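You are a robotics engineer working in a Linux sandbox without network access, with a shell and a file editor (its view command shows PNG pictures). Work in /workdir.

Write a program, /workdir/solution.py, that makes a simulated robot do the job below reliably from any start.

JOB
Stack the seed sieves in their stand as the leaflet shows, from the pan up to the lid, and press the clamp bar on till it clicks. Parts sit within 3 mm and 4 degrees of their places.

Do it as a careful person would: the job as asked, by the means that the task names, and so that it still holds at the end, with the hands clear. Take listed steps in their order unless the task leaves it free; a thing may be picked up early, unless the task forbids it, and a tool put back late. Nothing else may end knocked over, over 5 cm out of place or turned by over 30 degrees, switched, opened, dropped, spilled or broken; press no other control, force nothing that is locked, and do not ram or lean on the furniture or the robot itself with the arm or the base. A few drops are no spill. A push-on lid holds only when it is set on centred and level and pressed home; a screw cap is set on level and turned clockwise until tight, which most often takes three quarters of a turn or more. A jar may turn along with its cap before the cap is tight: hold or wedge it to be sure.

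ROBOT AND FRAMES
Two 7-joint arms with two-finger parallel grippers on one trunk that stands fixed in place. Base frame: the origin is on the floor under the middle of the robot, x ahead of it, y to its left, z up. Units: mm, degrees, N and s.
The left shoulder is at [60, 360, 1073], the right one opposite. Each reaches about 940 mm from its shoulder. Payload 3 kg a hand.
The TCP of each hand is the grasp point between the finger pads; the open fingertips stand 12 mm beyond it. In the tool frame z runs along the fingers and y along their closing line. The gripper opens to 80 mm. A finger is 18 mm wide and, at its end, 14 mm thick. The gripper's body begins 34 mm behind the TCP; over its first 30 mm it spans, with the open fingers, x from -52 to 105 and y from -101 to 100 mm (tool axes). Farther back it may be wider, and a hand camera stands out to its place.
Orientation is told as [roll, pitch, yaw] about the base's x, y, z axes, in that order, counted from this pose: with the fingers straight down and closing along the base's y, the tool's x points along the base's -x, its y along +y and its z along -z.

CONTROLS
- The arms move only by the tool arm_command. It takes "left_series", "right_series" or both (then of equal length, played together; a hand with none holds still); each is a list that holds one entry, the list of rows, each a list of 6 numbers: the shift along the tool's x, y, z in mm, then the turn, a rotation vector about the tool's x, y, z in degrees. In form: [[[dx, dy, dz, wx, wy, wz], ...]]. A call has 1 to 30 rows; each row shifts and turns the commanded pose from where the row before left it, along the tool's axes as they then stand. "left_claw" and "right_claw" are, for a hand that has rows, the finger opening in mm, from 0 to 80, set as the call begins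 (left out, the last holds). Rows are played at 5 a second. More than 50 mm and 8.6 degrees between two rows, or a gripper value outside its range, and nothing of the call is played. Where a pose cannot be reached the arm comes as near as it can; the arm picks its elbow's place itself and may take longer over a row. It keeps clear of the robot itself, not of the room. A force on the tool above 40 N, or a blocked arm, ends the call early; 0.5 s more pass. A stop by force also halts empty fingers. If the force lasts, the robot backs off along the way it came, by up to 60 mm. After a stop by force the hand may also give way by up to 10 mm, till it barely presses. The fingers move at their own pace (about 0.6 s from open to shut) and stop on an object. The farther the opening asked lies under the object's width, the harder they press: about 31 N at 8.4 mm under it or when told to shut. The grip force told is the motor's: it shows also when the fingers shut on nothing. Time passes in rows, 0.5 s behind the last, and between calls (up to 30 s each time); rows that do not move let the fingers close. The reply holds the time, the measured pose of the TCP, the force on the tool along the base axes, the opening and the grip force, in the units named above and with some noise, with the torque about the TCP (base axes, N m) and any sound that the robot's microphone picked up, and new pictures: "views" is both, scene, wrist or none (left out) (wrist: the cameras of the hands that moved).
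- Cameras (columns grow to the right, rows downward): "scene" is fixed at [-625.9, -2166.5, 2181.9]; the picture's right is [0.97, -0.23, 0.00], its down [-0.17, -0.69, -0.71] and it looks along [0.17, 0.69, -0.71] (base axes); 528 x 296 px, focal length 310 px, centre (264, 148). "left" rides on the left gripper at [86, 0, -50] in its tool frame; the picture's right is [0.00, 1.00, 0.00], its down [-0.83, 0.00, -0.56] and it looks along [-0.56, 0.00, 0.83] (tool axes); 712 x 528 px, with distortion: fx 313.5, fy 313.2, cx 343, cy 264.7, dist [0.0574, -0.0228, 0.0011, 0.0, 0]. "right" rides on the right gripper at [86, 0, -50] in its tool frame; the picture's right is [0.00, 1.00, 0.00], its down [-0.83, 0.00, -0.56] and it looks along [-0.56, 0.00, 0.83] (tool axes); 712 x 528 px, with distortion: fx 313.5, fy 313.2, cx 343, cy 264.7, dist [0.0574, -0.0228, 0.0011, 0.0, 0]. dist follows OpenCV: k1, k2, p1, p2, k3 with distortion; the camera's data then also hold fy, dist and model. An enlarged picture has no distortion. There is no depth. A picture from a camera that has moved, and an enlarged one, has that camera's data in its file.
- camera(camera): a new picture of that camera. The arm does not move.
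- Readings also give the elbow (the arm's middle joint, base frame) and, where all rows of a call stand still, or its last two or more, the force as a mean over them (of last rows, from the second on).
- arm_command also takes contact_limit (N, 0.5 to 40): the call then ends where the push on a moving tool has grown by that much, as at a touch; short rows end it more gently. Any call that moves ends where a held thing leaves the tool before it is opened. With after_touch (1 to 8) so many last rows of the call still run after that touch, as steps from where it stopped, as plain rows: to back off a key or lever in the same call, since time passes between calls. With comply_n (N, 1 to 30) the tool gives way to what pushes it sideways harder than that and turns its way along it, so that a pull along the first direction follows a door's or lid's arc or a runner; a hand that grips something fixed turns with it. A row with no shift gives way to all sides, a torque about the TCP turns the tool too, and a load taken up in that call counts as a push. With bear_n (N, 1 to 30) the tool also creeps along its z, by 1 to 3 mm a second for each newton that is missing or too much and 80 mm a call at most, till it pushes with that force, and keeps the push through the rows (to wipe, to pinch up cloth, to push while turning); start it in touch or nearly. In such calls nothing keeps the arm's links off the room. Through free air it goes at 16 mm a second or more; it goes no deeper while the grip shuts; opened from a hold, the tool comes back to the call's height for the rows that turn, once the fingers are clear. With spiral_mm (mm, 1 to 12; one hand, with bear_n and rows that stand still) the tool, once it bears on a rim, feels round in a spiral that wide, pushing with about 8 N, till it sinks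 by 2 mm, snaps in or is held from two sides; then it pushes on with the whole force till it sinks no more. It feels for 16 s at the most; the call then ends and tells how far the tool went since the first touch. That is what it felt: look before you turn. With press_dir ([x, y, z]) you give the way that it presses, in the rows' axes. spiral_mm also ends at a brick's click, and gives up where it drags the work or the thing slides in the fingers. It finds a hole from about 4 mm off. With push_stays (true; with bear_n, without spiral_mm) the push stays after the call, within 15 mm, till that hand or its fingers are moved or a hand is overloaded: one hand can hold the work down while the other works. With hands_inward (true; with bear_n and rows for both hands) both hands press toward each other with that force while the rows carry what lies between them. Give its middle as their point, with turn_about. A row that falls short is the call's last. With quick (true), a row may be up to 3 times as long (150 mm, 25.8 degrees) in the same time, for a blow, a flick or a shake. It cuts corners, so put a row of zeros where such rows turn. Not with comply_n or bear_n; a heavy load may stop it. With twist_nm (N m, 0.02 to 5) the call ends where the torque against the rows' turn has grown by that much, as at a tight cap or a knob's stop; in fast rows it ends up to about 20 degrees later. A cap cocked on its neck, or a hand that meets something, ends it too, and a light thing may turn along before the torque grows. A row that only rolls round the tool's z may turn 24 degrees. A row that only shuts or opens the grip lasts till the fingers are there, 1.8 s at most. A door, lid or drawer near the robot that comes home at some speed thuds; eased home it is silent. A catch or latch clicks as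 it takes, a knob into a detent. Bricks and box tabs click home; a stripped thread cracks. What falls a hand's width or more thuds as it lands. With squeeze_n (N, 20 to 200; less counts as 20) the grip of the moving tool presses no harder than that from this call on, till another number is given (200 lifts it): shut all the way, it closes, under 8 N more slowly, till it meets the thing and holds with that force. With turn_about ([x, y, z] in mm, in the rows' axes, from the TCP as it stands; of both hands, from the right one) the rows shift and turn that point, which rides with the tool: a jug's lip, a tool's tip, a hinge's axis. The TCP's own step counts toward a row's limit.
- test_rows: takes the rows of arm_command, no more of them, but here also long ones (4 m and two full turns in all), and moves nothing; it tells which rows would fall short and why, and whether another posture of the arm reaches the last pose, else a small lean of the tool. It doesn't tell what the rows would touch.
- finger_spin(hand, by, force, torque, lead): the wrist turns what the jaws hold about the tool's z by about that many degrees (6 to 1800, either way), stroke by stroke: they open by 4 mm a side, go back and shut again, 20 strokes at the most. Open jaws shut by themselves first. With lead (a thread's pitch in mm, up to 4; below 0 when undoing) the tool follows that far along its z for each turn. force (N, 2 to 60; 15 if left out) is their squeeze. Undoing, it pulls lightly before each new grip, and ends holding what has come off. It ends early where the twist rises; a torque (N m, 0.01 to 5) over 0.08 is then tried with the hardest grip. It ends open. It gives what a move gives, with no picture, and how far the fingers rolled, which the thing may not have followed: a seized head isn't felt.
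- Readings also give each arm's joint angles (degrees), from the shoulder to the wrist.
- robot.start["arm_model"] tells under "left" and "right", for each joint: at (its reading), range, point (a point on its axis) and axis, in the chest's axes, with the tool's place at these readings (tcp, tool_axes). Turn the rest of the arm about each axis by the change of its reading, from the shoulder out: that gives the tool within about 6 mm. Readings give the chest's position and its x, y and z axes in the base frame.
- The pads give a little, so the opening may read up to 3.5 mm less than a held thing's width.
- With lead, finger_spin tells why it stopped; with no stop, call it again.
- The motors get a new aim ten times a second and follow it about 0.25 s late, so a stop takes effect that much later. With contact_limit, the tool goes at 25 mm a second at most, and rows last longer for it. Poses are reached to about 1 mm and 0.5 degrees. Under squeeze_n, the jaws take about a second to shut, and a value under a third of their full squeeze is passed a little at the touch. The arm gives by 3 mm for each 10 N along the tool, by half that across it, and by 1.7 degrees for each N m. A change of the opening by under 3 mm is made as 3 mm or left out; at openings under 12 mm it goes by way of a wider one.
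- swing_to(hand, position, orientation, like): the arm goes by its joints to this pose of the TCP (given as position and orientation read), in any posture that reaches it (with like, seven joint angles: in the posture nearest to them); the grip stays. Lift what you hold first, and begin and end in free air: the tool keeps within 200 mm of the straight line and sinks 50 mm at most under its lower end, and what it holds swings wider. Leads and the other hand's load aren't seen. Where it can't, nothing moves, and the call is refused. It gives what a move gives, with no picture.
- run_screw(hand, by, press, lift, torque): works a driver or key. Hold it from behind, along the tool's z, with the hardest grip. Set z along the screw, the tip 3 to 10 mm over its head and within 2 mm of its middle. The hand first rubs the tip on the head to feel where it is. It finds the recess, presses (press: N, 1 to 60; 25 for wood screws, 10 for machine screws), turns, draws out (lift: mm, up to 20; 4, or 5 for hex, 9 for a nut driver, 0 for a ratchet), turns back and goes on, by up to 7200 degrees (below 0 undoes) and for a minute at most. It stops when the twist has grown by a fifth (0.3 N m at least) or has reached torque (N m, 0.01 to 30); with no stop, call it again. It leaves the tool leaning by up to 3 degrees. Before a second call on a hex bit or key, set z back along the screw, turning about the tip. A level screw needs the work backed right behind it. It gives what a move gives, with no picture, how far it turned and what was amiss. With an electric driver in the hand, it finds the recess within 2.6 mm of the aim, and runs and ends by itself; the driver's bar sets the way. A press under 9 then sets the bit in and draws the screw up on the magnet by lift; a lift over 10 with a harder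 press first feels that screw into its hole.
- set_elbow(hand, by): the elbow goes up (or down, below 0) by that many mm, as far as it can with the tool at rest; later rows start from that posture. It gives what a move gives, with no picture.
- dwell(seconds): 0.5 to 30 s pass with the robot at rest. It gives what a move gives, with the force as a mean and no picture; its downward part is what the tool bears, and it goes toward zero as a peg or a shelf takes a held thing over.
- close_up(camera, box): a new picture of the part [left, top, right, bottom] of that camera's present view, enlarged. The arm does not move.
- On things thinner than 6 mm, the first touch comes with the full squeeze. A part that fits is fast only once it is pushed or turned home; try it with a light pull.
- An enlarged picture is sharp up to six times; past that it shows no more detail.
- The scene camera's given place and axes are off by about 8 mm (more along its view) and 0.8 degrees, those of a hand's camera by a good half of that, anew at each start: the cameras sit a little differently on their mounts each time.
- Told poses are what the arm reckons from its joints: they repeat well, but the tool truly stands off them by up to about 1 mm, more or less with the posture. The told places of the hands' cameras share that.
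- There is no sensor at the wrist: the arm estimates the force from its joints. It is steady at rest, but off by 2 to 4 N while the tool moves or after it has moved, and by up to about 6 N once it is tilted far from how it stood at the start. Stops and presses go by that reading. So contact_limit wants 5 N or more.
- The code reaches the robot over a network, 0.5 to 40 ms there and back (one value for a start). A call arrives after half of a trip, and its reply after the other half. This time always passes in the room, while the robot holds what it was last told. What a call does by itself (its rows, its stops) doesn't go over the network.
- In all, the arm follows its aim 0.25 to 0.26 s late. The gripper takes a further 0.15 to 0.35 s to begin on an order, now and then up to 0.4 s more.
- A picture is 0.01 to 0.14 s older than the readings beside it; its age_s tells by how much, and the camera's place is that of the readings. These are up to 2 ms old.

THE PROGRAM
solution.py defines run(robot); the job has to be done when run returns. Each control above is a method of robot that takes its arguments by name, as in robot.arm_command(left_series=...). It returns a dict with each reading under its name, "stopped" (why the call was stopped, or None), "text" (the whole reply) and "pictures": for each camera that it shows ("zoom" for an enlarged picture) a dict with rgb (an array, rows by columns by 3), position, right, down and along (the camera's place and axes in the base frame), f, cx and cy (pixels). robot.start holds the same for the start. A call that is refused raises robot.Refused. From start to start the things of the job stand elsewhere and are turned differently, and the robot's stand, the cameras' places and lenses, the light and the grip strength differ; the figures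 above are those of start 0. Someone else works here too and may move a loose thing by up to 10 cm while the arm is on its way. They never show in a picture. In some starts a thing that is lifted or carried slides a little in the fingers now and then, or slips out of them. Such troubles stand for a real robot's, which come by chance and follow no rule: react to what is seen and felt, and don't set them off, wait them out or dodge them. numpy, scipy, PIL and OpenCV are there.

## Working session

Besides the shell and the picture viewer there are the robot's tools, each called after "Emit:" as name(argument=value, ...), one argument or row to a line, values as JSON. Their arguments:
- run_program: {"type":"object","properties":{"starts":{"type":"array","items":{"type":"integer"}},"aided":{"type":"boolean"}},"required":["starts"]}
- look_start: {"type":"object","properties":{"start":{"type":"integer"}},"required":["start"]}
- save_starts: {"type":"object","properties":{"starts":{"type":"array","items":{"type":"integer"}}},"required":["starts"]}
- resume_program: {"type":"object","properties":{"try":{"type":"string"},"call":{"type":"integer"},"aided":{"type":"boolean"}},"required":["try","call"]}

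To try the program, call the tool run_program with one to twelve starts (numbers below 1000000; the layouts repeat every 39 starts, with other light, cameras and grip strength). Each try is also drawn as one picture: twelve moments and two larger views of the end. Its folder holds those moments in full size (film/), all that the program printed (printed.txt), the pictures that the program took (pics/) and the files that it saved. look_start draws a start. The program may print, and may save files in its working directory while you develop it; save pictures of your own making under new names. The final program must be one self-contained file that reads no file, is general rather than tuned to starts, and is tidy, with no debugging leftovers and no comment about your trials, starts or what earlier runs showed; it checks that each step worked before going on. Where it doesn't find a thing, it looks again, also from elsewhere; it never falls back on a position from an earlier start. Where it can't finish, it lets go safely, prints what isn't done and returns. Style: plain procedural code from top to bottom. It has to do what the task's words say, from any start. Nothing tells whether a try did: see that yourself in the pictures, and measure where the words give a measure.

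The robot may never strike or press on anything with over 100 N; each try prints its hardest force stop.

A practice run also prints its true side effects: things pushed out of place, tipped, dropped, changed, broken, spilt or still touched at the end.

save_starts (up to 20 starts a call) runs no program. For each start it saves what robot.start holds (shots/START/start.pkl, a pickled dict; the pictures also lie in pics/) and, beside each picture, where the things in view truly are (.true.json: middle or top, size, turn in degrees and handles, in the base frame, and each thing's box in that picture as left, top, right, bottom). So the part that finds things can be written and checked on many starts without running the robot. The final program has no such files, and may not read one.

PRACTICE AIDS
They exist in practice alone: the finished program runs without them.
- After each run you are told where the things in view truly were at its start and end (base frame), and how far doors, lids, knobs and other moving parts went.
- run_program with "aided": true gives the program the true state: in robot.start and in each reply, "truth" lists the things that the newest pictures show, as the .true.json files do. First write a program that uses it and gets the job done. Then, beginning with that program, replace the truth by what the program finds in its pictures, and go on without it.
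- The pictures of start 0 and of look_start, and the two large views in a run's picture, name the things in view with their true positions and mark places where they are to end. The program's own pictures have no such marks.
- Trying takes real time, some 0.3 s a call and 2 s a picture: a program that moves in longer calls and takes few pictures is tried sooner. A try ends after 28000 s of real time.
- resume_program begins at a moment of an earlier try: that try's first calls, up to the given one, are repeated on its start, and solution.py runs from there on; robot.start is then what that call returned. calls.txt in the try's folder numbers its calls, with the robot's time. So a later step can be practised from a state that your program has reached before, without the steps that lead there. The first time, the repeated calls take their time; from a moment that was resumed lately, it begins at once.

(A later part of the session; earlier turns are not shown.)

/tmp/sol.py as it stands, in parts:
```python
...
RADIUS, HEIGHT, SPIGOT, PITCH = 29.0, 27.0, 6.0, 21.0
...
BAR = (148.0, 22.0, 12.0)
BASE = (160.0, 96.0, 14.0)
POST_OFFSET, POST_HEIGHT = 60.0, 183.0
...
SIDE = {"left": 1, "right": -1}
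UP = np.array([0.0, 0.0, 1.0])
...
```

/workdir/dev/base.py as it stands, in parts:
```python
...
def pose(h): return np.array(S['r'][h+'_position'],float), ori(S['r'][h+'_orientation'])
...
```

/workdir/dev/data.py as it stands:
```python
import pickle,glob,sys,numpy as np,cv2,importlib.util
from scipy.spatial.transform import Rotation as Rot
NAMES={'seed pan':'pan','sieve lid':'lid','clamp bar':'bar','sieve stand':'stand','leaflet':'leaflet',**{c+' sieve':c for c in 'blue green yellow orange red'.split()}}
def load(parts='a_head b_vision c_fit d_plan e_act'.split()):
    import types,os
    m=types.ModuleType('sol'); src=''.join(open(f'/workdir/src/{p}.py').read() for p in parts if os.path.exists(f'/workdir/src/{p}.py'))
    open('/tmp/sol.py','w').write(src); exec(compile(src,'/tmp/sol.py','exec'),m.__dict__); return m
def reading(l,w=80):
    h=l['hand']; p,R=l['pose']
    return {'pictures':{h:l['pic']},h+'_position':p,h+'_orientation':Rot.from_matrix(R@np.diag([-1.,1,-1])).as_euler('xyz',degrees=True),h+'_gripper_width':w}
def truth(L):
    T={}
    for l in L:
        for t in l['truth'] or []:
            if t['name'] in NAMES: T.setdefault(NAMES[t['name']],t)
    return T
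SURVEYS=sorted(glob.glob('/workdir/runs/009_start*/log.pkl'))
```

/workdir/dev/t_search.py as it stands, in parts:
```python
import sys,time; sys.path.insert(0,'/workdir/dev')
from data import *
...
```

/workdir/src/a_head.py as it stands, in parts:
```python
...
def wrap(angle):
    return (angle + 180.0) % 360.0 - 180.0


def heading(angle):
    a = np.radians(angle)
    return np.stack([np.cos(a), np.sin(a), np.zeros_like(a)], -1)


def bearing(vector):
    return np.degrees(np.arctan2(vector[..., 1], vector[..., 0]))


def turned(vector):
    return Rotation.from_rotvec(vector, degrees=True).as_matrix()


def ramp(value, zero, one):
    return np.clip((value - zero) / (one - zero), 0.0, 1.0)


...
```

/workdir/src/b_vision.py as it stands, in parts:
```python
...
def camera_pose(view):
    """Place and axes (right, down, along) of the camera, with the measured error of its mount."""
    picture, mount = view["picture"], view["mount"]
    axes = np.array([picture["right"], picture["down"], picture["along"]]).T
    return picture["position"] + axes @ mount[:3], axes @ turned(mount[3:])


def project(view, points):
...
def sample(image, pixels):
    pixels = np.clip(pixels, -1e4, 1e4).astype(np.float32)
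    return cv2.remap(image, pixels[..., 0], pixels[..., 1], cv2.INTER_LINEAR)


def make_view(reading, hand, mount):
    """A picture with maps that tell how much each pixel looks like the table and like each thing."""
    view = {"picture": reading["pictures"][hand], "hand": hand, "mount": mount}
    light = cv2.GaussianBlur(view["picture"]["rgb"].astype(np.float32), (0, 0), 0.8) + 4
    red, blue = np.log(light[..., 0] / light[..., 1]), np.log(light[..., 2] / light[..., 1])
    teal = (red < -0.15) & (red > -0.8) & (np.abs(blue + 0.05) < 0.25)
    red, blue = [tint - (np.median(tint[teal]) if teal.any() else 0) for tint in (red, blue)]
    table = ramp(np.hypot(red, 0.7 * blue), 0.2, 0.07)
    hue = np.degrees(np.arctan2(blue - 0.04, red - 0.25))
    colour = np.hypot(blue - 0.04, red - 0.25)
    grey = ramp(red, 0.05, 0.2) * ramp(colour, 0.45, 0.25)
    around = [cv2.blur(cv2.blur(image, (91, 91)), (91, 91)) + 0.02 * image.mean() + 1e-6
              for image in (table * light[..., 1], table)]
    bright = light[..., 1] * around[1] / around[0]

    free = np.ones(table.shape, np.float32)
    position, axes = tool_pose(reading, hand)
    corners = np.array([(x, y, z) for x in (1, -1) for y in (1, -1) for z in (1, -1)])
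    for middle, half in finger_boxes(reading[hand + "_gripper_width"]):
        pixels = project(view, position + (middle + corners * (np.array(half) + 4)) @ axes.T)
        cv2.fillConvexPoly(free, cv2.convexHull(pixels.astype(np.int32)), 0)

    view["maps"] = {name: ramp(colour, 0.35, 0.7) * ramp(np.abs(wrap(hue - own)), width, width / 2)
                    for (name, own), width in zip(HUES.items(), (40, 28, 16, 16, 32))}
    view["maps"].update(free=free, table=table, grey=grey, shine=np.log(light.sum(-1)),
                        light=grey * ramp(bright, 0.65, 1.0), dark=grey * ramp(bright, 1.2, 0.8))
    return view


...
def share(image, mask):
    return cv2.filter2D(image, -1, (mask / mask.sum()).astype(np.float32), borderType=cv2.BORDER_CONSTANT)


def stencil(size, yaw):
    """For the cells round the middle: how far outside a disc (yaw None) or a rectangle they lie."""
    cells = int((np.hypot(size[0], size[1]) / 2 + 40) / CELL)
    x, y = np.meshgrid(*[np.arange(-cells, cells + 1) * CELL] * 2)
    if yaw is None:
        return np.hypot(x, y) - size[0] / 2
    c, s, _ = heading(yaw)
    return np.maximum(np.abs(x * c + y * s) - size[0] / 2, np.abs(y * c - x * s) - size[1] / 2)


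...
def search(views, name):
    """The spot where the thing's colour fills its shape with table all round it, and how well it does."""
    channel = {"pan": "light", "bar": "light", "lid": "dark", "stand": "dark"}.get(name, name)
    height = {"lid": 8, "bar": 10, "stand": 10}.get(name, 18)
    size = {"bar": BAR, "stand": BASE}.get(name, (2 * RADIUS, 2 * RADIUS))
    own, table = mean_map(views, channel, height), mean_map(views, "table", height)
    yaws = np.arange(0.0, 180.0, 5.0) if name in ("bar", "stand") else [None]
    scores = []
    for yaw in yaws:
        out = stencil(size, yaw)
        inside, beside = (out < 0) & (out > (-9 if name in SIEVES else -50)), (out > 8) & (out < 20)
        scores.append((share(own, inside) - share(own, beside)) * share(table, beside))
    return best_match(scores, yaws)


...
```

View /workdir/view/m.png

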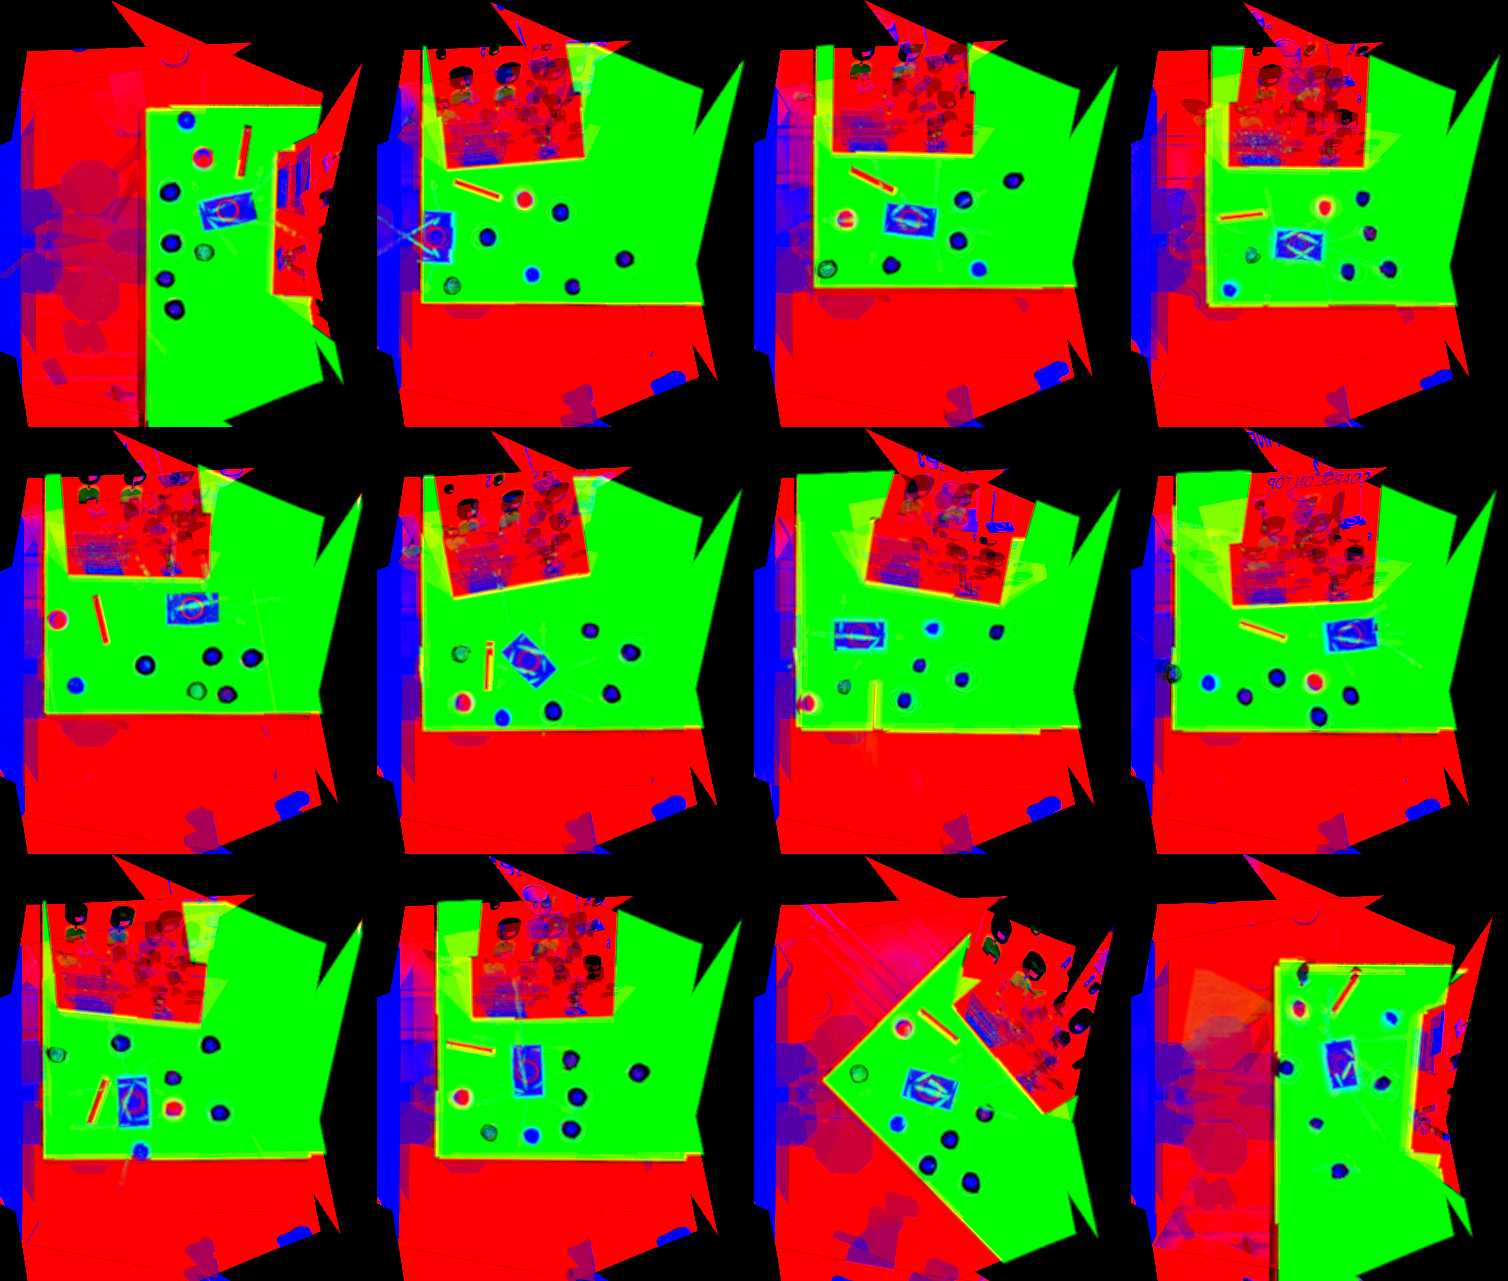

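```bash
cd /workdir; cat > src/c_fit.py <<'EOF'

# ---------------------------------------------------------------- fitting outlines

def arc(channel, radius, z, middle=0.0, half=180.0, sense=1, x=0.0):
    """An edge: its map, its points, and their tangents; the map falls off to the right of the tangent."""
    count = int(half * radius / 150) + 8
    angles = middle + half * np.linspace(-1, 1, count, endpoint=False) + half / count
    return channel, heading(angles) * radius + [x, 0, z], heading(angles + 90) * sense


def sides(channel, size, eye):
    """The edges of a box against what lies behind it; with no eye, those of its top."""
    edges = []
    for quarter in range(4):
        out, along = heading(90.0 * quarter), heading(90.0 * quarter + 90)
        depth, length = size[quarter % 2] / 2, size[1 - quarter % 2] / 2 - 4
        z = 0.0 if eye is not None and eye @ out > depth else size[2]
        steps = np.linspace(-length, length, int(length / 4) + 5)[:, None]
        edges.append((channel, out * depth + along * steps + UP * z, along + 0 * steps))
    return edges


def outline(name, eye):
    """The edges of a thing in its own frame, as seen from eye."""
    if name == "bar":
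        holes = [arc("shine", 4.7, BAR[2], sense=-1, x=x) for x in (POST_OFFSET, -POST_OFFSET)]
        return sides("grey", BAR, eye) + sides("shine", BAR, None) + holes
    if name == "stand":
        return sides("dark", BASE, eye) + [arc("shine", 32.5, 20.0), arc("shine", 27.7, 20.0, sense=-1)]
    toward = bearing(eye)
    half = np.degrees(np.arccos(min(1.0, RADIUS / np.hypot(eye[0], eye[1]))))
    channel = {"pan": "light", "lid": "dark"}.get(name, name)
    top = 9.0 if name == "lid" else HEIGHT
    edges = [arc(channel, RADIUS, SPIGOT, toward, half), arc(channel, RADIUS, top, toward + 180, 180 - half)]
    if name != "lid" and np.linalg.norm(eye) < 200:
        edges += [arc("shine", RADIUS, top, toward, half), arc("shine", RADIUS - 1.6, top, sense=-1)]
    return edges


def find_edges(view, edges, centre, axes, window):
    """For each point of the edges: its pixel, its normal, and how far out and how strong the nearest edge is."""
    steps = np.arange(-window - 1.0, window + 1.1, 0.5)
    found = []
    for channel, points, tangents in edges:
        pixels = project(view, centre + points @ axes.T)
        along = project(view, centre + (points + 0.1 * tangents) @ axes.T) - pixels
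        along /= np.linalg.norm(along, axis=1, keepdims=True) + 1e-9
        normals = along[:, ::-1] * [-1, 1]
        lines = pixels[:, None] + normals[:, None] * steps[:, None]
        profile = sum(sample(view["maps"][channel], lines + along[:, None] * k) for k in (-1.5, 0, 1.5)) / 3
        free = sample(view["maps"]["free"], lines) > 0.99
        drop = np.maximum(profile[:, :-4] - profile[:, 4:], 0) * free[:, :-4] * free[:, 4:]
        offsets = steps[2:-2]
        peak = np.argmax(drop * np.exp(-0.5 * (offsets / window) ** 2), axis=1)
        weight = drop ** 2 * (np.abs(offsets - offsets[peak][:, None]) < 1.6)
        strength = ramp(drop[np.arange(len(peak)), peak], *((0.03, 0.12) if channel == "shine" else (0.1, 0.35)))
        found.append((pixels, normals, weight @ offsets / (weight.sum(1) + 1e-9), strength, free[:, len(steps) // 2]))
    return [np.concatenate(column) for column in zip(*found)]


def fit(view, name, centre, axes, slack):
    """Fit a thing's outline to a view, starting at a pose.

    slack tells how far off the pose may be, along and about the thing's own axes.
    Gives the pose, and the share of the visible outline that lies on an edge.
    """
    eye = (camera_pose(view)[0] - centre) @ axes
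    edges = outline(name, eye)
    points = np.concatenate([edge[1] for edge in edges])
    slack = np.append(np.maximum(slack, 1e-3), 0.7)
    change = np.zeros(7)

    def moved(by):
        return centre + axes @ by[:3], axes @ turned(by[3:6])

    window = np.clip(2 * slack[:3].max() * view["picture"]["f"] / np.linalg.norm(eye), 4, 45)
    for _ in range(7):
        pixels, normals, offsets, strength, seen = find_edges(view, edges, *moved(change), round(window))
        slopes = np.ones((len(points), 7))
        for k in range(6):
            middle, frame = moved(change + 0.1 * np.eye(7)[k])
            slopes[:, k] = np.sum((project(view, middle + points @ frame.T) - pixels) * normals, axis=1) / 0.1
        offsets -= change[6]
        step = np.zeros(7)
        for scale in np.geomspace(window, max(window / 4, 1.0), 5):
            weight = strength / (1 + ((offsets - slopes @ step) / scale) ** 2) ** 2 / scale ** 2
            step = np.linalg.solve(slopes.T * weight @ slopes + np.diag(slack ** -2.0),
                                   slopes.T @ (weight * offsets) - change / slack ** 2)
        change += step
        window = max(window * 0.55, 3)
    quality = np.sum(strength * (np.abs(offsets - slopes @ step) < 1.5)) / max(seen.sum(), 0.5 * len(seen))
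    return *moved(change), quality


def fit_upright(view, name, place, slack):
    """Fit a thing that stands level at a known height."""
    free_yaw = slack / 2 if name in ("bar", "stand") else 0
    centre, axes, quality = fit(view, name, place["centre"], turned(UP * (place["yaw"] or 0)),
                                [slack, slack, 0, 0, 0, free_yaw])
    return {"centre": centre, "yaw": bearing(axes[:, 0]) if free_yaw else place["yaw"]}, quality


def calibrate(views, places, slack):
    """Adjust the cameras' mounts and the places of the things until all views agree."""
    names, hands = list(places), sorted({view["hand"] for view in views})
    mounts = {view["hand"]: view["mount"] for view in views}
    sights, yaws = [], {name: [] for name in names}
    for view in views:
        for k, name in enumerate(names):
            place, quality = fit_upright(view, name, places[name], slack)
            if quality > 0.55:
                sights.append((view, k, project(view, place["centre"] + 15 * UP)))
                yaws[name].append(place["yaw"])

    def misfit(values):
        for k, hand in enumerate(hands):
            mounts[hand][:] = values[6 * k:6 * k + 6]
        spots = values[6 * len(hands):].reshape(-1, 2)
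        errors = [project(view, np.append(spots[k], places[names[k]]["centre"][2] + 15)) - pixel
                  for view, k, pixel in sights]
        return np.concatenate(errors + [mounts[hand] / [15, 15, 15, 1.5, 1.5, 1.5] for hand in hands]
                              + [(spots.ravel() - first[6 * len(hands):]) / 100])

    first = np.concatenate([mounts[hand] for hand in hands] + [places[name]["centre"][:2] for name in names])
    values = least_squares(misfit, first, loss="soft_l1", f_scale=0.5, max_nfev=30).x
    misfit(values)
    for name, spot in zip(names, values[6 * len(hands):].reshape(-1, 2)):
        places[name]["centre"][:2] = spot
        if yaws[name] and places[name]["yaw"] is not None:
            places[name]["yaw"] = np.median([places[name]["yaw"] + wrap(yaw - places[name]["yaw"]) for yaw in yaws[name]])
    return {name: len(yaws[name]) for name in names}

EOF
cat >> dev/data.py <<'EOF'
def overlay(S,view,name,centre,axes,size=300,im=None,crop=True):
    eye=(S.camera_pose(view)[0]-centre)@axes; E=S.outline(name,eye)
    px,n,off,st,seen=S.find_edges(view,E,centre,axes,3)
    c=(px.min(0)+px.max(0))/2; r=(px.max(0)-px.min(0)).max()*.62+4; s=size/2/r
    rgb=view['picture']['rgb'][...,::-1].astype('f'); 
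    M=np.array([[s,0,size/2-s*c[0]],[0,s,size/2-s*c[1]]]); im=cv2.warpAffine(rgb,M,(size,size),flags=cv2.INTER_CUBIC)
    im=(255*np.clip(im/max(np.percentile(im,97),1),0,1)**.7).astype('u1')
    for p,o,t,f in zip(px,off,st,seen):
        q=(p-c)*s+size/2
        if np.abs(q).max()<1e4: cv2.circle(im,(int(q[0]*16),int(q[1]*16)),16,(128,128,128) if not f else (0,255,0) if t>.5 and abs(o)<1.5 else (0,0,255),-1,cv2.LINE_AA,4)
    return im
def sheet(tiles,cols,f='view/m.png'):
    tiles=list(tiles)
    while len(tiles)%cols: tiles.append(np.zeros_like(tiles[0]))
    cv2.imwrite(f,np.vstack([np.hstack(tiles[i:i+cols]) for i in range(0,len(tiles),cols)]))
EOF
cat > dev/t_cal.py <<'EOF'
import sys,time; sys.path.insert(0,'/workdir/dev')
from data import *
S=load(); tiles=[]; np.set_printoptions(precision=1,suppress=True,linewidth=200)
for f in SURVEYS:
    L=pickle.load(open(f,'rb')); T=truth(L); t0=time.time(); M={h:np.zeros(6) for h in S.SIDE}
    V=[S.make_view(reading(l),l['hand'],M[l['hand']]) for l in L[2:]]; t1=time.time(); o=[]
    P={n:S.search(V,n)[0] for n in S.STACK}
    S.calibrate(V,P,12); t2=time.time()
    R={n:S.search(V,n) for n in S.PARTS+['stand']}; P={n:R[n][0] for n in R}
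    C=S.calibrate(V,P,4)
    for n in P:
        pl=P[n]; t=T.get(n); e=np.hypot(*(pl['centre'][:2]-t['centre'][:2])) if t else -1
        o.append(f"{n[:3]} {R[n][1]:.2f} n{C[n]} {e:.1f}"+(f"/{S.wrap(2*(pl['yaw']-t['yaw']))/2:.1f}" if pl['yaw'] is not None and t else ''))
    print(f[-10:-8],'|'.join(o),round(t2-t1,1),round(time.time()-t2,1)); print('    ',M['left'],M['right'])
    if f[-10:-8] in sys.argv[1:]:
        for v in V:
            for n in P:
                pl,q=S.fit_upright(v,n,P[n],3); im=overlay(S,v,n,pl['centre'],S.turned(S.UP*(pl['yaw'] or 0)),200); cv2.putText(im,f'{q:.2f}',(2,14),0,.5,(0,255,255)); tiles.append(im)
if tiles: sheet(tiles,9)
EOF
python3 dev/t_cal.py 62
```

```text
39 pan 0.76 n5 3.2|blu 0.67 n5 0.3|gre 0.73 n6 0.9|yel 0.85 n5 2.0|ora 0.70 n6 0.9|red 0.79 n5 0.4|lid 0.81 n4 2.9|bar 0.95 n4 2.4/0.3|sta 0.80 n6 1.3/1.5 1.8 4.5
     [ 5.2  2.4  0.6 -0.1 -0.3 -0.3] [-3.9  1.7  5.3 -0.2 -0.1  0. ]
42 pan 0.85 n6 1.3|blu 0.67 n6 0.7|gre 0.69 n4 1.4|yel 0.81 n6 0.7|ora 0.72 n6 0.9|red 0.78 n6 0.7|lid 0.92 n6 0.5|bar 0.95 n5 0.6/0.0|sta 0.52 n5 0.6/-0.6 1.6 4.1
     [ 0.  -4.6  0.  -0.1  0.1  0.2] [ 0.9 -1.1  4.1 -0.  -0.1  0.5]
47 pan 0.81 n5 1.7|blu 0.70 n5 1.6|gre 0.58 n4 1.2|yel 0.81 n6 1.2|ora 0.70 n6 1.2|red 0.78 n5 0.8|lid 0.92 n6 1.2|bar 0.92 n5 0.6/0.5|sta 0.81 n6 1.3/-0.2 1.5 4.1
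     [ 1.8  2.4  3.9 -0.3 -0.6 -0.3] [ 4.  -3.8  5.4 -0.3 -0.2  0.1]
49 pan 0.85 n6 0.8|blu 0.62 n6 0.9|gre 0.73 n6 1.3|yel 0.83 n6 0.5|ora 0.63 n5 1.2|red 0.78 n6 1.4|lid 0.88 n5 1.6|bar 0.89 n5 0.6/-0.1|sta 0.79 n6 0.7/-0.1 1.5 3.9
     [-1.8 -2.8  2.8 -1.3  0.1 -0.3] [-0.5 -6.1 -0.9  0.3  0.1 -0.4]
52 pan 0.63 n4 0.2|blu 0.65 n6 1.4|gre 0.78 n6 1.2|yel 0.89 n6 0.2|ora 0.75 n6 0.5|red 0.72 n6 0.7|lid 0.91 n5 0.8|bar 0.94 n5 0.3/0.5|sta 0.78 n4 0.9/-0.1 1.6 4.1
     [ 0.6  2.  -4.9 -0.1  0.2 -0.1] [-2.   2.4  1.2  0.1  0.   0.2]
60 pan 0.78 n5 1.9|blu 0.67 n5 1.1|gre 0.65 n6 0.6|yel 0.83 n6 1.3|ora 0.61 n6 0.9|red 0.74 n6 1.7|lid 0.73 n5 1.2|bar 0.93 n6 0.7/0.2|sta 0.79 n6 0.4/3.5 1.5 3.9
     [-2.  -1.   0.3  0.1  0.  -0.7] [ 1.7 -3.  -8.  -0.3 -0.1 -0.2]
62 pan 0.54 n4 1.0|blu 0.65 n6 1.2|gre 0.73 n5 0.9|yel 0.83 n6 0.7|ora 0.66 n6 0.4|red 0.82 n6 0.9|lid 0.93 n6 0.8|bar 0.65 n2 26.5/0.3|sta 0.82 n5 1.2/-0.5 1.6 4.4
     [-5.4 -2.8  3.   0.4  0.2 -0.2] [ 2.6  1.8  3.3 -0.9  0.4  0.3]
64 pan 0.83 n6 0.7|blu 0.64 n5 0.7|gre 0.33 n6 1.1|yel 0.85 n6 2.0|ora 0.74 n6 1.0|red 0.67 n6 1.5|lid 0.94 n6 0.3|bar 0.95 n5 0.6/-0.6|sta 0.83 n6 0.9/0.7 1.7 4.1
     [ 4.2 -1.  13.1 -0.  -0.   0.4] [ 0.9  1.5 -1.3  0.1  0.1  0.3]
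71 pan 0.85 n6 0.8|blu 0.68 n6 1.1|gre 0.58 n4 3.8|yel 0.88 n6 1.1|ora 0.58 n5 2.6|red 0.78 n6 0.3|lid 0.56 n6 0.9|bar 0.89 n6 2.0/0.2|sta 0.80 n6 0.7/3.0 1.6 4.0
     [-0.3  0.4  5.3 -0.4  0.8 -0.3] [ 4.5  4.1  5.5 -0.2  0.  -0.5]
73 pan 0.80 n6 2.4|blu 0.64 n6 1.1|gre 0.73 n5 0.8|yel 0.78 n6 1.2|ora 0.69 n6 1.2|red 0.79 n6 1.1|lid 0.90 n6 1.1|bar 0.91 n5 1.5/0.2|sta 0.82 n6 0.4/1.7 1.5 4.0
     [ 6.6 -0.3 -2.1  0.   0.2  0.8] [-2.2 -0.9 -3.1 -0.3  0.1 -0. ]
75 pan 0.75 n5 2.6|blu 0.61 n6 0.8|gre 0.78 n5 2.4|yel 0.88 n6 1.3|ora 0.81 n3 1.1|red 0.68 n5 1.8|lid 0.88 n6 2.2|bar 0.93 n5 1.2/0.2|sta 0.77 n6 0.6/-1.1 1.5 3.9
     [-3.1 -5.2  5.2 -0.5  0.1  0.2] [ 1.8  0.2  1.6 -0.1 -0.4 -0.3]
77 pan 0.72 n5 1.6|blu 0.68 n6 0.9|gre 0.46 n4 1.3|yel 0.82 n4 1.7|ora 0.55 n5 2.3|red 0.58 n6 0.7|lid 0.95 n4 2.0|bar 0.73 n3 1.8/0.4|sta 0.81 n6 1.0/-0.4 1.6 3.9
     [ 3.7 -4.3 -8.2 -0.1  1.  -0.2] [ 2.5 -3.4  4.1 -0.   0.3  0.1]
```

View /workdir/view/m.png

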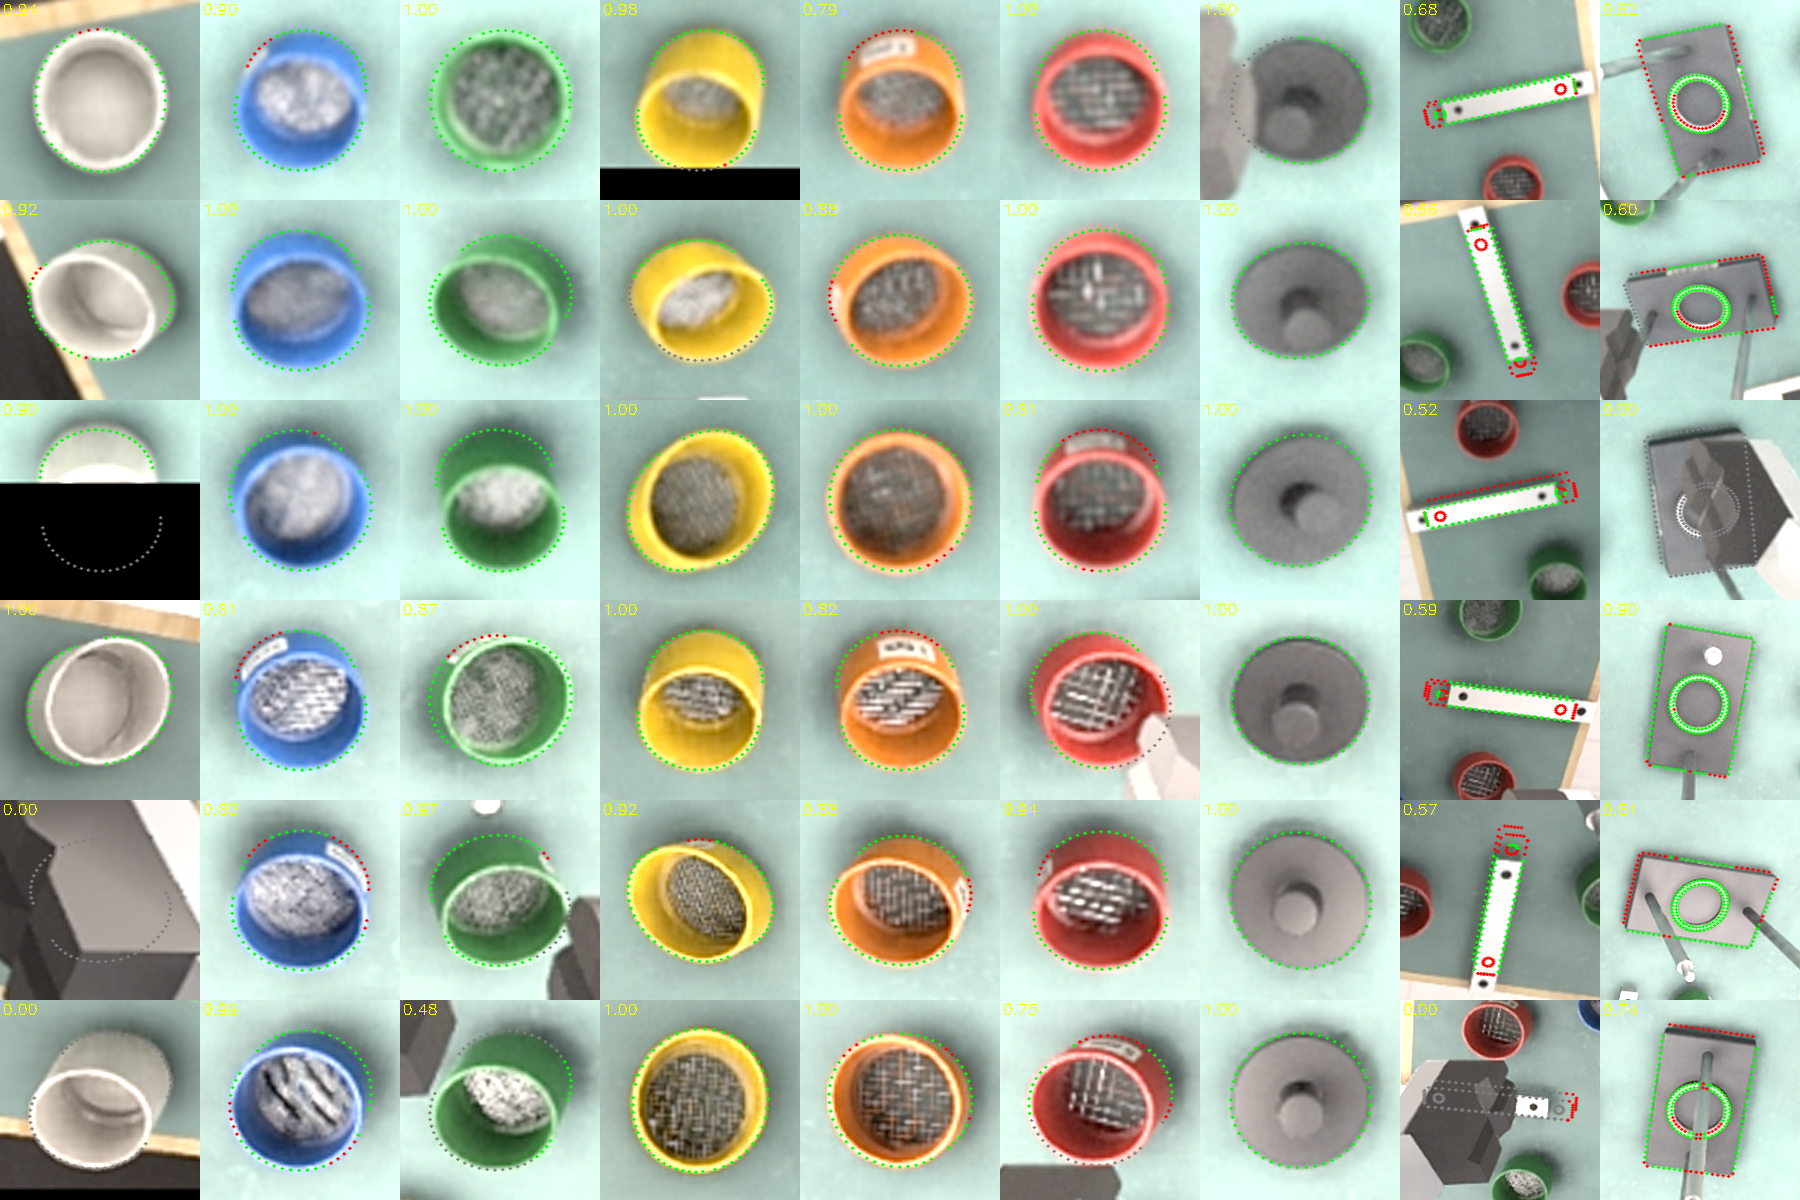

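```bash
cd /workdir; python3 - <<'EOF'
import re
s=open('src/b_vision.py').read()
s=s.replace('''    view["maps"].update(free=free, table=table, grey=grey, shine=np.log(light.sum(-1)),
''','''    view["maps"].update(free=free, rgb=light, table=table, grey=grey, shine=np.log(light.sum(-1)),
''')
s=s.replace('''        scores.append((share(own, inside) - share(own, beside)) * share(table, beside))
''','''        score = (share(own, inside) - share(own, beside)) * share(table, beside)
        if name == "bar":
            ends = [stencil(size, None, heading(yaw) * x) < 4 - BAR[0] / 2 for x in (POST_OFFSET, -POST_OFFSET)]
            score *= ramp(share(own, ends[0] | ends[1]), 1.6, 0.6)
        scores.append(score * ramp(share(table, inside), 0.9, 0.0))
''')
s=s.replace('''def stencil(size, yaw):''','''def stencil(size, yaw, middle=(0, 0)):''')
s=s.replace('''return np.hypot(x, y) - size[0] / 2''','''return np.hypot(x - middle[0], y - middle[1]) - size[0] / 2''')
s=s.replace('''"lid": "dark", "stand": "dark"}.get(name, name)
    height = {"lid": 8, "bar": 10,''','''"lid": "dark", "stand": "grey"}.get(name, name)
    height = {"lid": 8, "bar": 12,''')
open('src/b_vision.py','w').write(s)
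s=open('src/c_fit.py').read()
s=s.replace('sides("dark", BASE, eye)','sides("grey", BASE, eye)')
s=s.replace('''        weight = drop ** 2 * (np.abs(offsets - offsets[peak][:, None]) < 1.6)
''','''        rgb = sample(view["maps"]["rgb"], lines)
        weight = np.sum((rgb[:, :-4] - rgb[:, 4:]) ** 2, -1) ** 2 * (np.abs(offsets - offsets[peak][:, None]) < 1.6) * (drop > 0)
''')
s=s.replace('''    quality = np.sum(strength * (np.abs(offsets - slopes @ step) < 1.5)) / max(seen.sum(), 0.5 * len(seen))
''','''    parts = np.concatenate([np.full(len(edge[1]), 1 / len(edge[1]) / len(edges)) for edge in edges])
    quality = parts @ (strength * (np.abs(offsets - slopes @ step) < 1.5)) / max(parts @ seen, 0.5)
''')
s=s[:s.index('def fit_upright')]+'''def fit_upright(view, name, place, slack):
    """Fit a thing that stands level."""
    free_yaw = slack / 2 if name in ("bar", "stand") else 0
    centre, axes, quality = fit(view, name, place["centre"], turned(UP * (place["yaw"] or 0)),
                                [slack, slack, min(slack, 4), 0, 0, free_yaw])
    return {"centre": centre, "yaw": bearing(axes[:, 0]) if free_yaw else place["yaw"]}, quality


def sight_of(view, place, fitted):
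    """What a view tells about a place, in the camera's own frame."""
    eye, axes = camera_pose(view)
    return {"hand": view["hand"], "camera": camera_pose(dict(view, mount=np.zeros(6))), "place": place,
            "ray": (fitted["centre"] - eye) @ axes, "yaw": fitted["yaw"]}


def adjust(mounts, sights):
    """Correct the cameras' mounts and the places that were sighted, so that all sights agree."""
    places = list({id(sight["place"]): sight["place"] for sight in sights}.values())
    column = {id(place): 12 + 2 * k for k, place in enumerate(places)}
    rows, sums = np.zeros((len(sights), 3, 12 + 2 * len(places))), np.zeros((len(sights), 3))
    for k, sight in enumerate(sights):
        (eye, axes), ray, place = sight["camera"], sight["ray"], sight["place"]
        first, spot, reach = 6 * list(SIDE).index(sight["hand"]), column[id(place)], np.linalg.norm(ray)
        lengthwise = np.outer(ray, ray) / reach ** 2
        trust = (np.eye(3) - lengthwise) / (0.4 + reach / 1000) + lengthwise / (0.5 + reach ** 2 / 15000)
        rows[k, :, first:first + 6] = trust @ np.hstack([np.eye(3), np.radians(np.cross(np.eye(3), ray)).T])
        rows[k, :, spot:spot + 2] = -trust @ axes.T[:, :2]
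        sums[k] = trust @ ((place["centre"] - eye) @ axes - ray)
    prior = np.diag(np.append([5, 5, 8, 0.5, 0.5, 0.5] * 2, [100] * 2 * len(places)) ** -2.0)
    weight = np.ones(len(sights))
    for _ in range(12):
        values = np.linalg.solve(np.einsum("k,kia,kib->ab", weight, rows, rows) + prior,
                                 np.einsum("k,kia,ki->a", weight, rows, sums))
        weight = 1 / (1 + np.sum((rows @ values - sums) ** 2, axis=1) / 4)
    for k, hand in enumerate(SIDE):
        mounts[hand][:] = values[6 * k:6 * k + 6]
    for place in places:
        place["centre"][:2] += values[column[id(place)]:][:2]


def locate(views, mounts, sights, names, slack):
    """Find things in a set of views. Gives those that more than one view confirms, and their sights."""
    places, new = {}, []
    for name in names:
        place, score = search(views, name)
        fits = [(view, *fit_upright(view, name, place, slack)) for view in views] if score > 0.1 else []
        own = [sight_of(view, place, fitted) for view, fitted, quality in fits if quality > 0.6]
        if len(own) > 1:
            if place["yaw"] is not None:
                place["yaw"] += np.median([wrap(sight["yaw"] - place["yaw"]) for sight in own])
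            places[name] = place
            new += own
    adjust(mounts, sights + new)
    return places, new

'''
open('src/c_fit.py','w').write(s)
EOF
cat > dev/t_cal.py <<'EOF'
import sys,time; sys.path.insert(0,'/workdir/dev')
from data import *
S=load(); tiles=[]; np.set_printoptions(precision=1,suppress=True,linewidth=200)
for f in SURVEYS:
    L=pickle.load(open(f,'rb')); T=truth(L); t0=time.time(); M={h:np.zeros(6) for h in S.SIDE}
    V=[S.make_view(reading(l),l['hand'],M[l['hand']]) for l in L[2:]]; t1=time.time(); o=[]
    S.locate(V,M,[],S.STACK,12); t2=time.time()
    P,G=S.locate(V,M,[],S.PARTS+['stand'],5)
    for n in S.PARTS+['stand']:
        if n not in P: o.append(n+' MISSING'); continue
        pl=P[n]; t=T.get(n); e=np.hypot(*(pl['centre'][:2]-t['centre'][:2])) if t else -1
        o.append(f"{n[:3]} n{sum(g['place'] is pl for g in G)} {e:.1f}"+(f"/{S.wrap(2*(pl['yaw']-t['yaw']))/2:.1f}" if pl['yaw'] is not None and t else ''))
    print(f[-10:-8],'|'.join(o),round(t2-t1,1),round(time.time()-t2,1),M['left'],M['right'])
    if f[-10:-8] in sys.argv[1:]:
        for v in V:
            for n in P:
                pl,q=S.fit_upright(v,n,P[n],3); im=overlay(S,v,n,pl['centre'],S.turned(S.UP*(pl['yaw'] or 0)),200); cv2.putText(im,f'{q:.2f}',(2,14),0,.5,(0,255,255)); tiles.append(im)
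if tiles: sheet(tiles,9)
EOF
python3 dev/t_cal.py 71
```

```text
39 pan n4 3.2|blu n5 0.4|gre n6 0.9|yel n5 2.2|ora n6 1.2|red n5 0.3|lid n4 4.2|bar n4 2.6/0.2|sta n6 1.7/0.1 1.5 5.1 [ 5.5  2.   0.1 -0.1 -0.3 -0.3] [-2.9  2.1  4.4 -0.2 -0.2  0.1]
42 pan n5 0.9|blu n6 0.7|gre n4 1.8|yel n6 0.5|ora n6 1.2|red n6 0.8|lid n6 0.3|bar n5 0.5/-0.0|sta n5 0.4/-0.4 1.3 4.8 [-0.4 -3.1 -1.1  0.   0.1  0.2] [ 0.3 -0.7  3.7  0.  -0.   0.5]
47 pan n5 1.3|blu n5 1.5|gre n4 0.9|yel n6 0.6|ora n6 1.2|red n5 0.9|lid n6 0.8|bar n5 0.7/0.5|sta n6 1.2/0.3 1.3 4.8 [ 0.6  3.3  3.5 -0.2 -0.5 -0.3] [ 2.7 -2.8  4.5 -0.2 -0.   0.2]
49 pan n6 1.0|blu n6 0.9|gre n6 1.3|yel n5 0.5|ora n5 1.3|red n6 1.7|lid n5 1.7|bar n5 0.8/-0.2|sta n6 0.7/-0.2 1.3 5.0 [-1.5 -0.9  2.  -1.1  0.1 -0.3] [-0.3 -5.4 -1.5  0.4  0.1 -0.3]
52 pan n4 0.1|blu n6 1.5|gre n6 1.5|yel n6 0.3|ora n6 0.6|red n6 0.5|lid n5 0.5|bar n5 0.2/0.5|sta n5 0.5/-0.5 1.3 4.9 [ 0.5  2.4 -5.3 -0.   0.2 -0.1] [-2.   2.7  0.4  0.1  0.   0.3]
60 pan n5 1.6|blu n5 1.1|gre n6 1.1|yel n6 1.4|ora n6 0.9|red n6 1.7|lid n5 1.4|bar n6 0.8/0.2|sta n6 0.4/0.6 1.3 4.9 [-1.7 -0.9 -0.2  0.1 -0.  -0.7] [ 0.7 -1.8 -8.9 -0.2 -0.  -0.2]
62 pan n4 1.2|blu n6 1.1|gre n5 1.3|yel n6 0.3|ora n6 0.6|red n6 1.1|lid n6 0.6|bar n5 1.1/0.5|sta n5 0.8/-0.4 1.3 4.9 [-4.4 -2.   2.7  0.5  0.  -0.2] [ 3.3  3.1  3.  -0.8  0.4  0.3]
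64 pan n6 0.7|blu n5 0.8|gre n6 0.7|yel n6 1.9|ora n6 1.4|red n6 1.3|lid n6 0.7|bar n5 0.8/-0.5|sta n6 0.8/0.2 1.3 4.7 [ 3.3  0.5 11.4  0.2  0.1  0.3] [ 0.4  1.5 -2.   0.1  0.2  0.3]
71 pan n6 0.5|blu n6 1.0|gre n4 3.9|yel n6 0.7|ora n5 2.2|red n6 0.3|lid n6 0.3|bar n6 2.1/0.2|sta n6 0.8/0.8 1.3 5.1 [ 0.4  1.5  4.5 -0.3  0.7 -0.3] [ 3.9  3.7  5.3 -0.2  0.1 -0.5]
73 pan n6 1.8|blu n6 1.1|gre n5 0.7|yel n6 1.4|ora n6 1.1|red n6 1.0|lid n6 1.0|bar n5 1.5/0.2|sta n6 0.5/0.1 1.3 5.0 [ 5.9  0.8 -2.6  0.1  0.3  0.7] [-2.8 -0.3 -3.7 -0.2  0.2 -0. ]
75 pan n5 2.4|blu n6 0.8|gre n5 2.7|yel n6 1.7|ora n3 1.9|red n5 2.0|lid n6 2.3|bar n5 1.4/0.3|sta n6 0.9/0.4 1.4 5.1 [-3.2 -3.   3.7 -0.2  0.   0.1] [ 1.5  0.5  1.2 -0.  -0.4 -0.3]
77 pan n5 0.9|blu n6 0.9|gre n4 1.8|yel n4 2.0|ora n5 2.4|red n6 0.9|lid n4 1.7|bar n3 1.6/0.4|sta n6 0.7/0.0 1.3 5.0 [ 4.5 -3.9 -8.3 -0.1  0.9 -0.2] [ 2.5 -2.4  3.7  0.1  0.3  0.1]
```

```bash
cd /workdir; cat > dev/t_lens.py <<'EOF'
import sys,time; sys.path.insert(0,'/workdir/dev')
from data import *
from scipy.optimize import least_squares
S=load(); tiles=[]; np.set_printoptions(precision=2,suppress=True,linewidth=200)
for f in SURVEYS:
    L=pickle.load(open(f,'rb')); T=truth(L); M={h:np.zeros(6) for h in S.SIDE}
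    V=[S.make_view(reading(l),l['hand'],M[l['hand']]) for l in L]
    S.locate(V[2:],M,[],S.STACK,12)
    for h in M:
        O=[]
        for v in V:
            if v['hand']!=h: continue
            for n in S.PARTS+['stand']:
                c=np.array(T[n]['centre'][:2]+[740.])
                pl,q=S.fit_upright(v,n,dict(centre=c,yaw=T[n]['yaw'] if n in('bar','stand') else None),5)
                if q>.75: O.append((v,c+[0,0,15],S.project(v,pl['centre']+[0,0,15]),n))
        def res(x):
            r=[]
            for v,c,px,n in O:
                p=dict(v['picture']); y=np.zeros(10); y[:len(x)]=x
                p['f']*=1+y[6]/100; p['fy']*=1+y[6]/100; p['cx']+=y[7]; p['cy']+=y[8]; p['dist']=p['dist']+[y[9]/100,0,0,0,0]
                r.append(S.project(dict(picture=p,mount=y[:6]),c)-px)
            return np.concatenate(r)
        o=[]
        for k in (6,7,10):
            r=least_squares(res,np.zeros(k)); o.append(f"{np.sqrt(np.mean(r.fun**2)):.2f} {r.x}")
        print(f[-10:-8],h[0],len(O),' | '.join(o))
EOF
python3 dev/t_lens.py
```

```text
39 l 24 0.66 [ 5.68  2.91  2.74 -0.09 -0.36 -0.22] | 0.65 [ 5.43  2.37  0.33 -0.18 -0.32 -0.23  0.68] | 0.63 [ 5.48  2.86 -1.37 -0.23 -0.2  -0.22  0.85  0.76  0.64  0.54]
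39 r 30 0.62 [-4.5   2.99  7.92 -0.22 -0.07  0.17] | 0.60 [-3.82  5.32 15.87  0.09 -0.15  0.17 -2.01] | 0.57 [-6.06  4.7  29.89  0.65 -0.24  0.22 -5.21 -2.18 -3.31 -0.3 ]
42 l 27 0.57 [-1.51 -2.9  -1.37  0.05  0.25  0.16] | 0.57 [-1.51 -2.93 -1.48  0.05  0.25  0.16  0.03] | 0.55 [-1.88 -1.7  -7.14 -0.31  0.17  0.18  1.17 -0.7   2.94  0.76]
42 r 30 0.60 [ 0.87 -1.32  3.91 -0.05 -0.11  0.46] | 0.60 [ 0.87 -1.25  4.09 -0.04 -0.11  0.46 -0.05] | 0.57 [ 0.16 -2.42  7.93  0.3  -0.13  0.5  -1.07 -0.73 -2.81  0.07]
47 l 30 0.62 [ 1.3   2.18  4.29 -0.35 -0.55 -0.33] | 0.62 [ 1.3   2.24  4.52 -0.34 -0.55 -0.33 -0.06] | 0.59 [ 2.08  2.05  6.64 -0.22 -0.52 -0.35 -0.22  0.85 -0.83 -0.81]
47 r 30 0.64 [ 4.14 -2.75  4.95 -0.26 -0.21  0.29] | 0.63 [ 4.26 -2.11  7.33 -0.18 -0.23  0.29 -0.61] | 0.55 [ 1.65 -5.14 11.62  0.16 -0.27  0.36 -1.76 -2.21 -4.12  0.28]
49 l 31 0.70 [-2.14 -1.45  1.04 -1.16  0.18 -0.35] | 0.66 [-2.52 -3.05 -3.06 -1.37  0.23 -0.35  1.16] | 0.62 [-4.34 -3.09  5.95 -1.02  0.27 -0.32 -0.59 -1.08 -2.13 -1.05]
49 r 31 0.58 [-1.58 -4.31 -2.66  0.5   0.2  -0.21] | 0.56 [-1.96 -3.06  0.95  0.68  0.24 -0.21 -0.96] | 0.53 [-3.01 -3.05  7.29  0.89  0.12 -0.18 -2.08 -1.52 -1.07 -0.97]
52 l 28 0.46 [-0.97  2.18 -6.17 -0.03  0.38 -0.14] | 0.45 [-0.91  1.56 -9.31 -0.12  0.37 -0.14  0.78] | 0.44 [-2.54  1.34 -5.49  0.02  0.37 -0.11  0.04 -1.23 -0.95 -0.38]
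52 r 32 0.49 [-3.31  3.73 -0.71  0.25  0.17  0.28] | 0.48 [-3.12  4.32  2.09  0.33  0.15  0.28 -0.69] | 0.45 [-3.38  1.55  6.39  0.5   0.07  0.29 -1.75 -0.68 -2.92  0.24]
60 l 32 0.57 [ 0.28 -0.    1.14  0.13 -0.21 -0.55] | 0.51 [ 0.53  1.76  6.27  0.39 -0.24 -0.55 -1.48] | 0.47 [-0.43  0.06 17.47  0.97 -0.28 -0.52 -3.81 -0.81 -4.28 -1.15]
60 r 25 0.42 [ 1.82 -0.87 -8.32 -0.15 -0.1   0.05] | 0.42 [ 1.82 -0.91 -8.52 -0.15 -0.1   0.05  0.05] | 0.33 [  2.75   4.39 -18.56  -0.65  -0.07   0.05   2.25   0.82   6.61   0.07]
62 l 30 0.48 [-3.9  -2.9   2.32  0.44 -0.02 -0.02] | 0.47 [-3.83 -3.33  0.29  0.36 -0.02 -0.02  0.59] | 0.45 [-4.29 -4.01  1.66  0.44 -0.11 -0.02  0.12 -0.84 -0.96  0.37]
62 r 26 0.46 [ 2.55  3.97  1.71 -0.68  0.5   0.37] | 0.46 [ 2.48  3.77  0.78 -0.71  0.5   0.37  0.24] | 0.42 [ 1.29  5.61 -6.38 -1.15  0.63  0.37  1.67  0.01  3.96  0.92]
64 l 32 0.56 [ 2.67  0.28 11.24  0.16  0.11  0.26] | 0.55 [ 2.83 -0.42  8.08  0.06  0.09  0.26  0.79] | 0.52 [ 0.19  1.81  8.39 -0.07  0.    0.31  0.78 -2.43  2.35 -0.08]
64 r 29 0.87 [-2.09  1.75 -1.36  0.07  0.48  0.31] | 0.76 [-2.48  4.51  7.15  0.47  0.53  0.28 -2.36] | 0.73 [-6.34  5.    1.67  0.33  0.47  0.35 -1.14 -3.11  1.09  0.09]
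71 l 29 0.60 [ 1.69  3.05  1.42 -0.01  0.54 -0.12] | 0.57 [ 1.68  1.77 -2.16 -0.19  0.53 -0.13  1.06] | 0.56 [ 0.26  0.92  1.29 -0.02  0.41 -0.1   0.27 -1.79 -1.65  0.11]
71 r 29 0.79 [ 4.8   3.52  2.84 -0.18  0.08 -0.44] | 0.79 [ 4.81  3.26  1.78 -0.22  0.08 -0.44  0.28] | 0.76 [ 7.63  5.34  7.71 -0.18  0.13 -0.51 -0.89  2.33  1.38 -0.66]
73 l 30 0.45 [ 4.66  2.7  -0.81  0.27  0.39  0.61] | 0.45 [ 4.83  3.04  0.39  0.32  0.37  0.61 -0.33] | 0.45 [ 4.37  3.33  0.33  0.26  0.36  0.62 -0.28 -0.42  0.55 -0.05]
73 r 33 0.56 [-3.09 -0.62 -1.24 -0.29  0.21 -0.13] | 0.56 [-3.1  -1.02 -2.3  -0.35  0.21 -0.12  0.31] | 0.50 [-3.86 -2.   -1.88 -0.15  0.25 -0.09 -0.08 -0.36 -1.83  0.61]
75 l 27 0.76 [-0.99 -3.81  6.54 -0.38 -0.12  0.21] | 0.75 [-0.82 -2.68 11.42 -0.21 -0.15  0.21 -1.31] | 0.74 [-0.97 -3.18 17.15  0.08 -0.25  0.21 -2.39 -0.6  -1.98 -1.09]
75 r 26 0.80 [ 1.51  4.16  3.68  0.26 -0.41  0.01] | 0.75 [ 1.06  4.81  9.68  0.4  -0.34  0.01 -1.65] | 0.73 [ 0.81  3.46 12.76  0.52 -0.36  0.03 -2.18 -0.33 -1.65 -0.44]
77 l 28 0.55 [ 5.3  -3.92 -9.47 -0.09  0.84  0.  ] | 0.54 [  5.25  -5.05 -13.82  -0.24   0.85   0.     1.05] | 0.53 [  5.07  -5.93 -10.21  -0.03   0.83   0.     0.25  -0.25  -1.83  -0.05]
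77 r 30 0.63 [ 2.99 -1.9   3.27  0.1   0.26  0.43] | 0.58 [ 3.04  0.59 13.35  0.46  0.27  0.42 -2.58] | 0.58 [ 2.47  1.05 10.16  0.29  0.25  0.43 -1.78 -0.56  1.33 -0.07]
```

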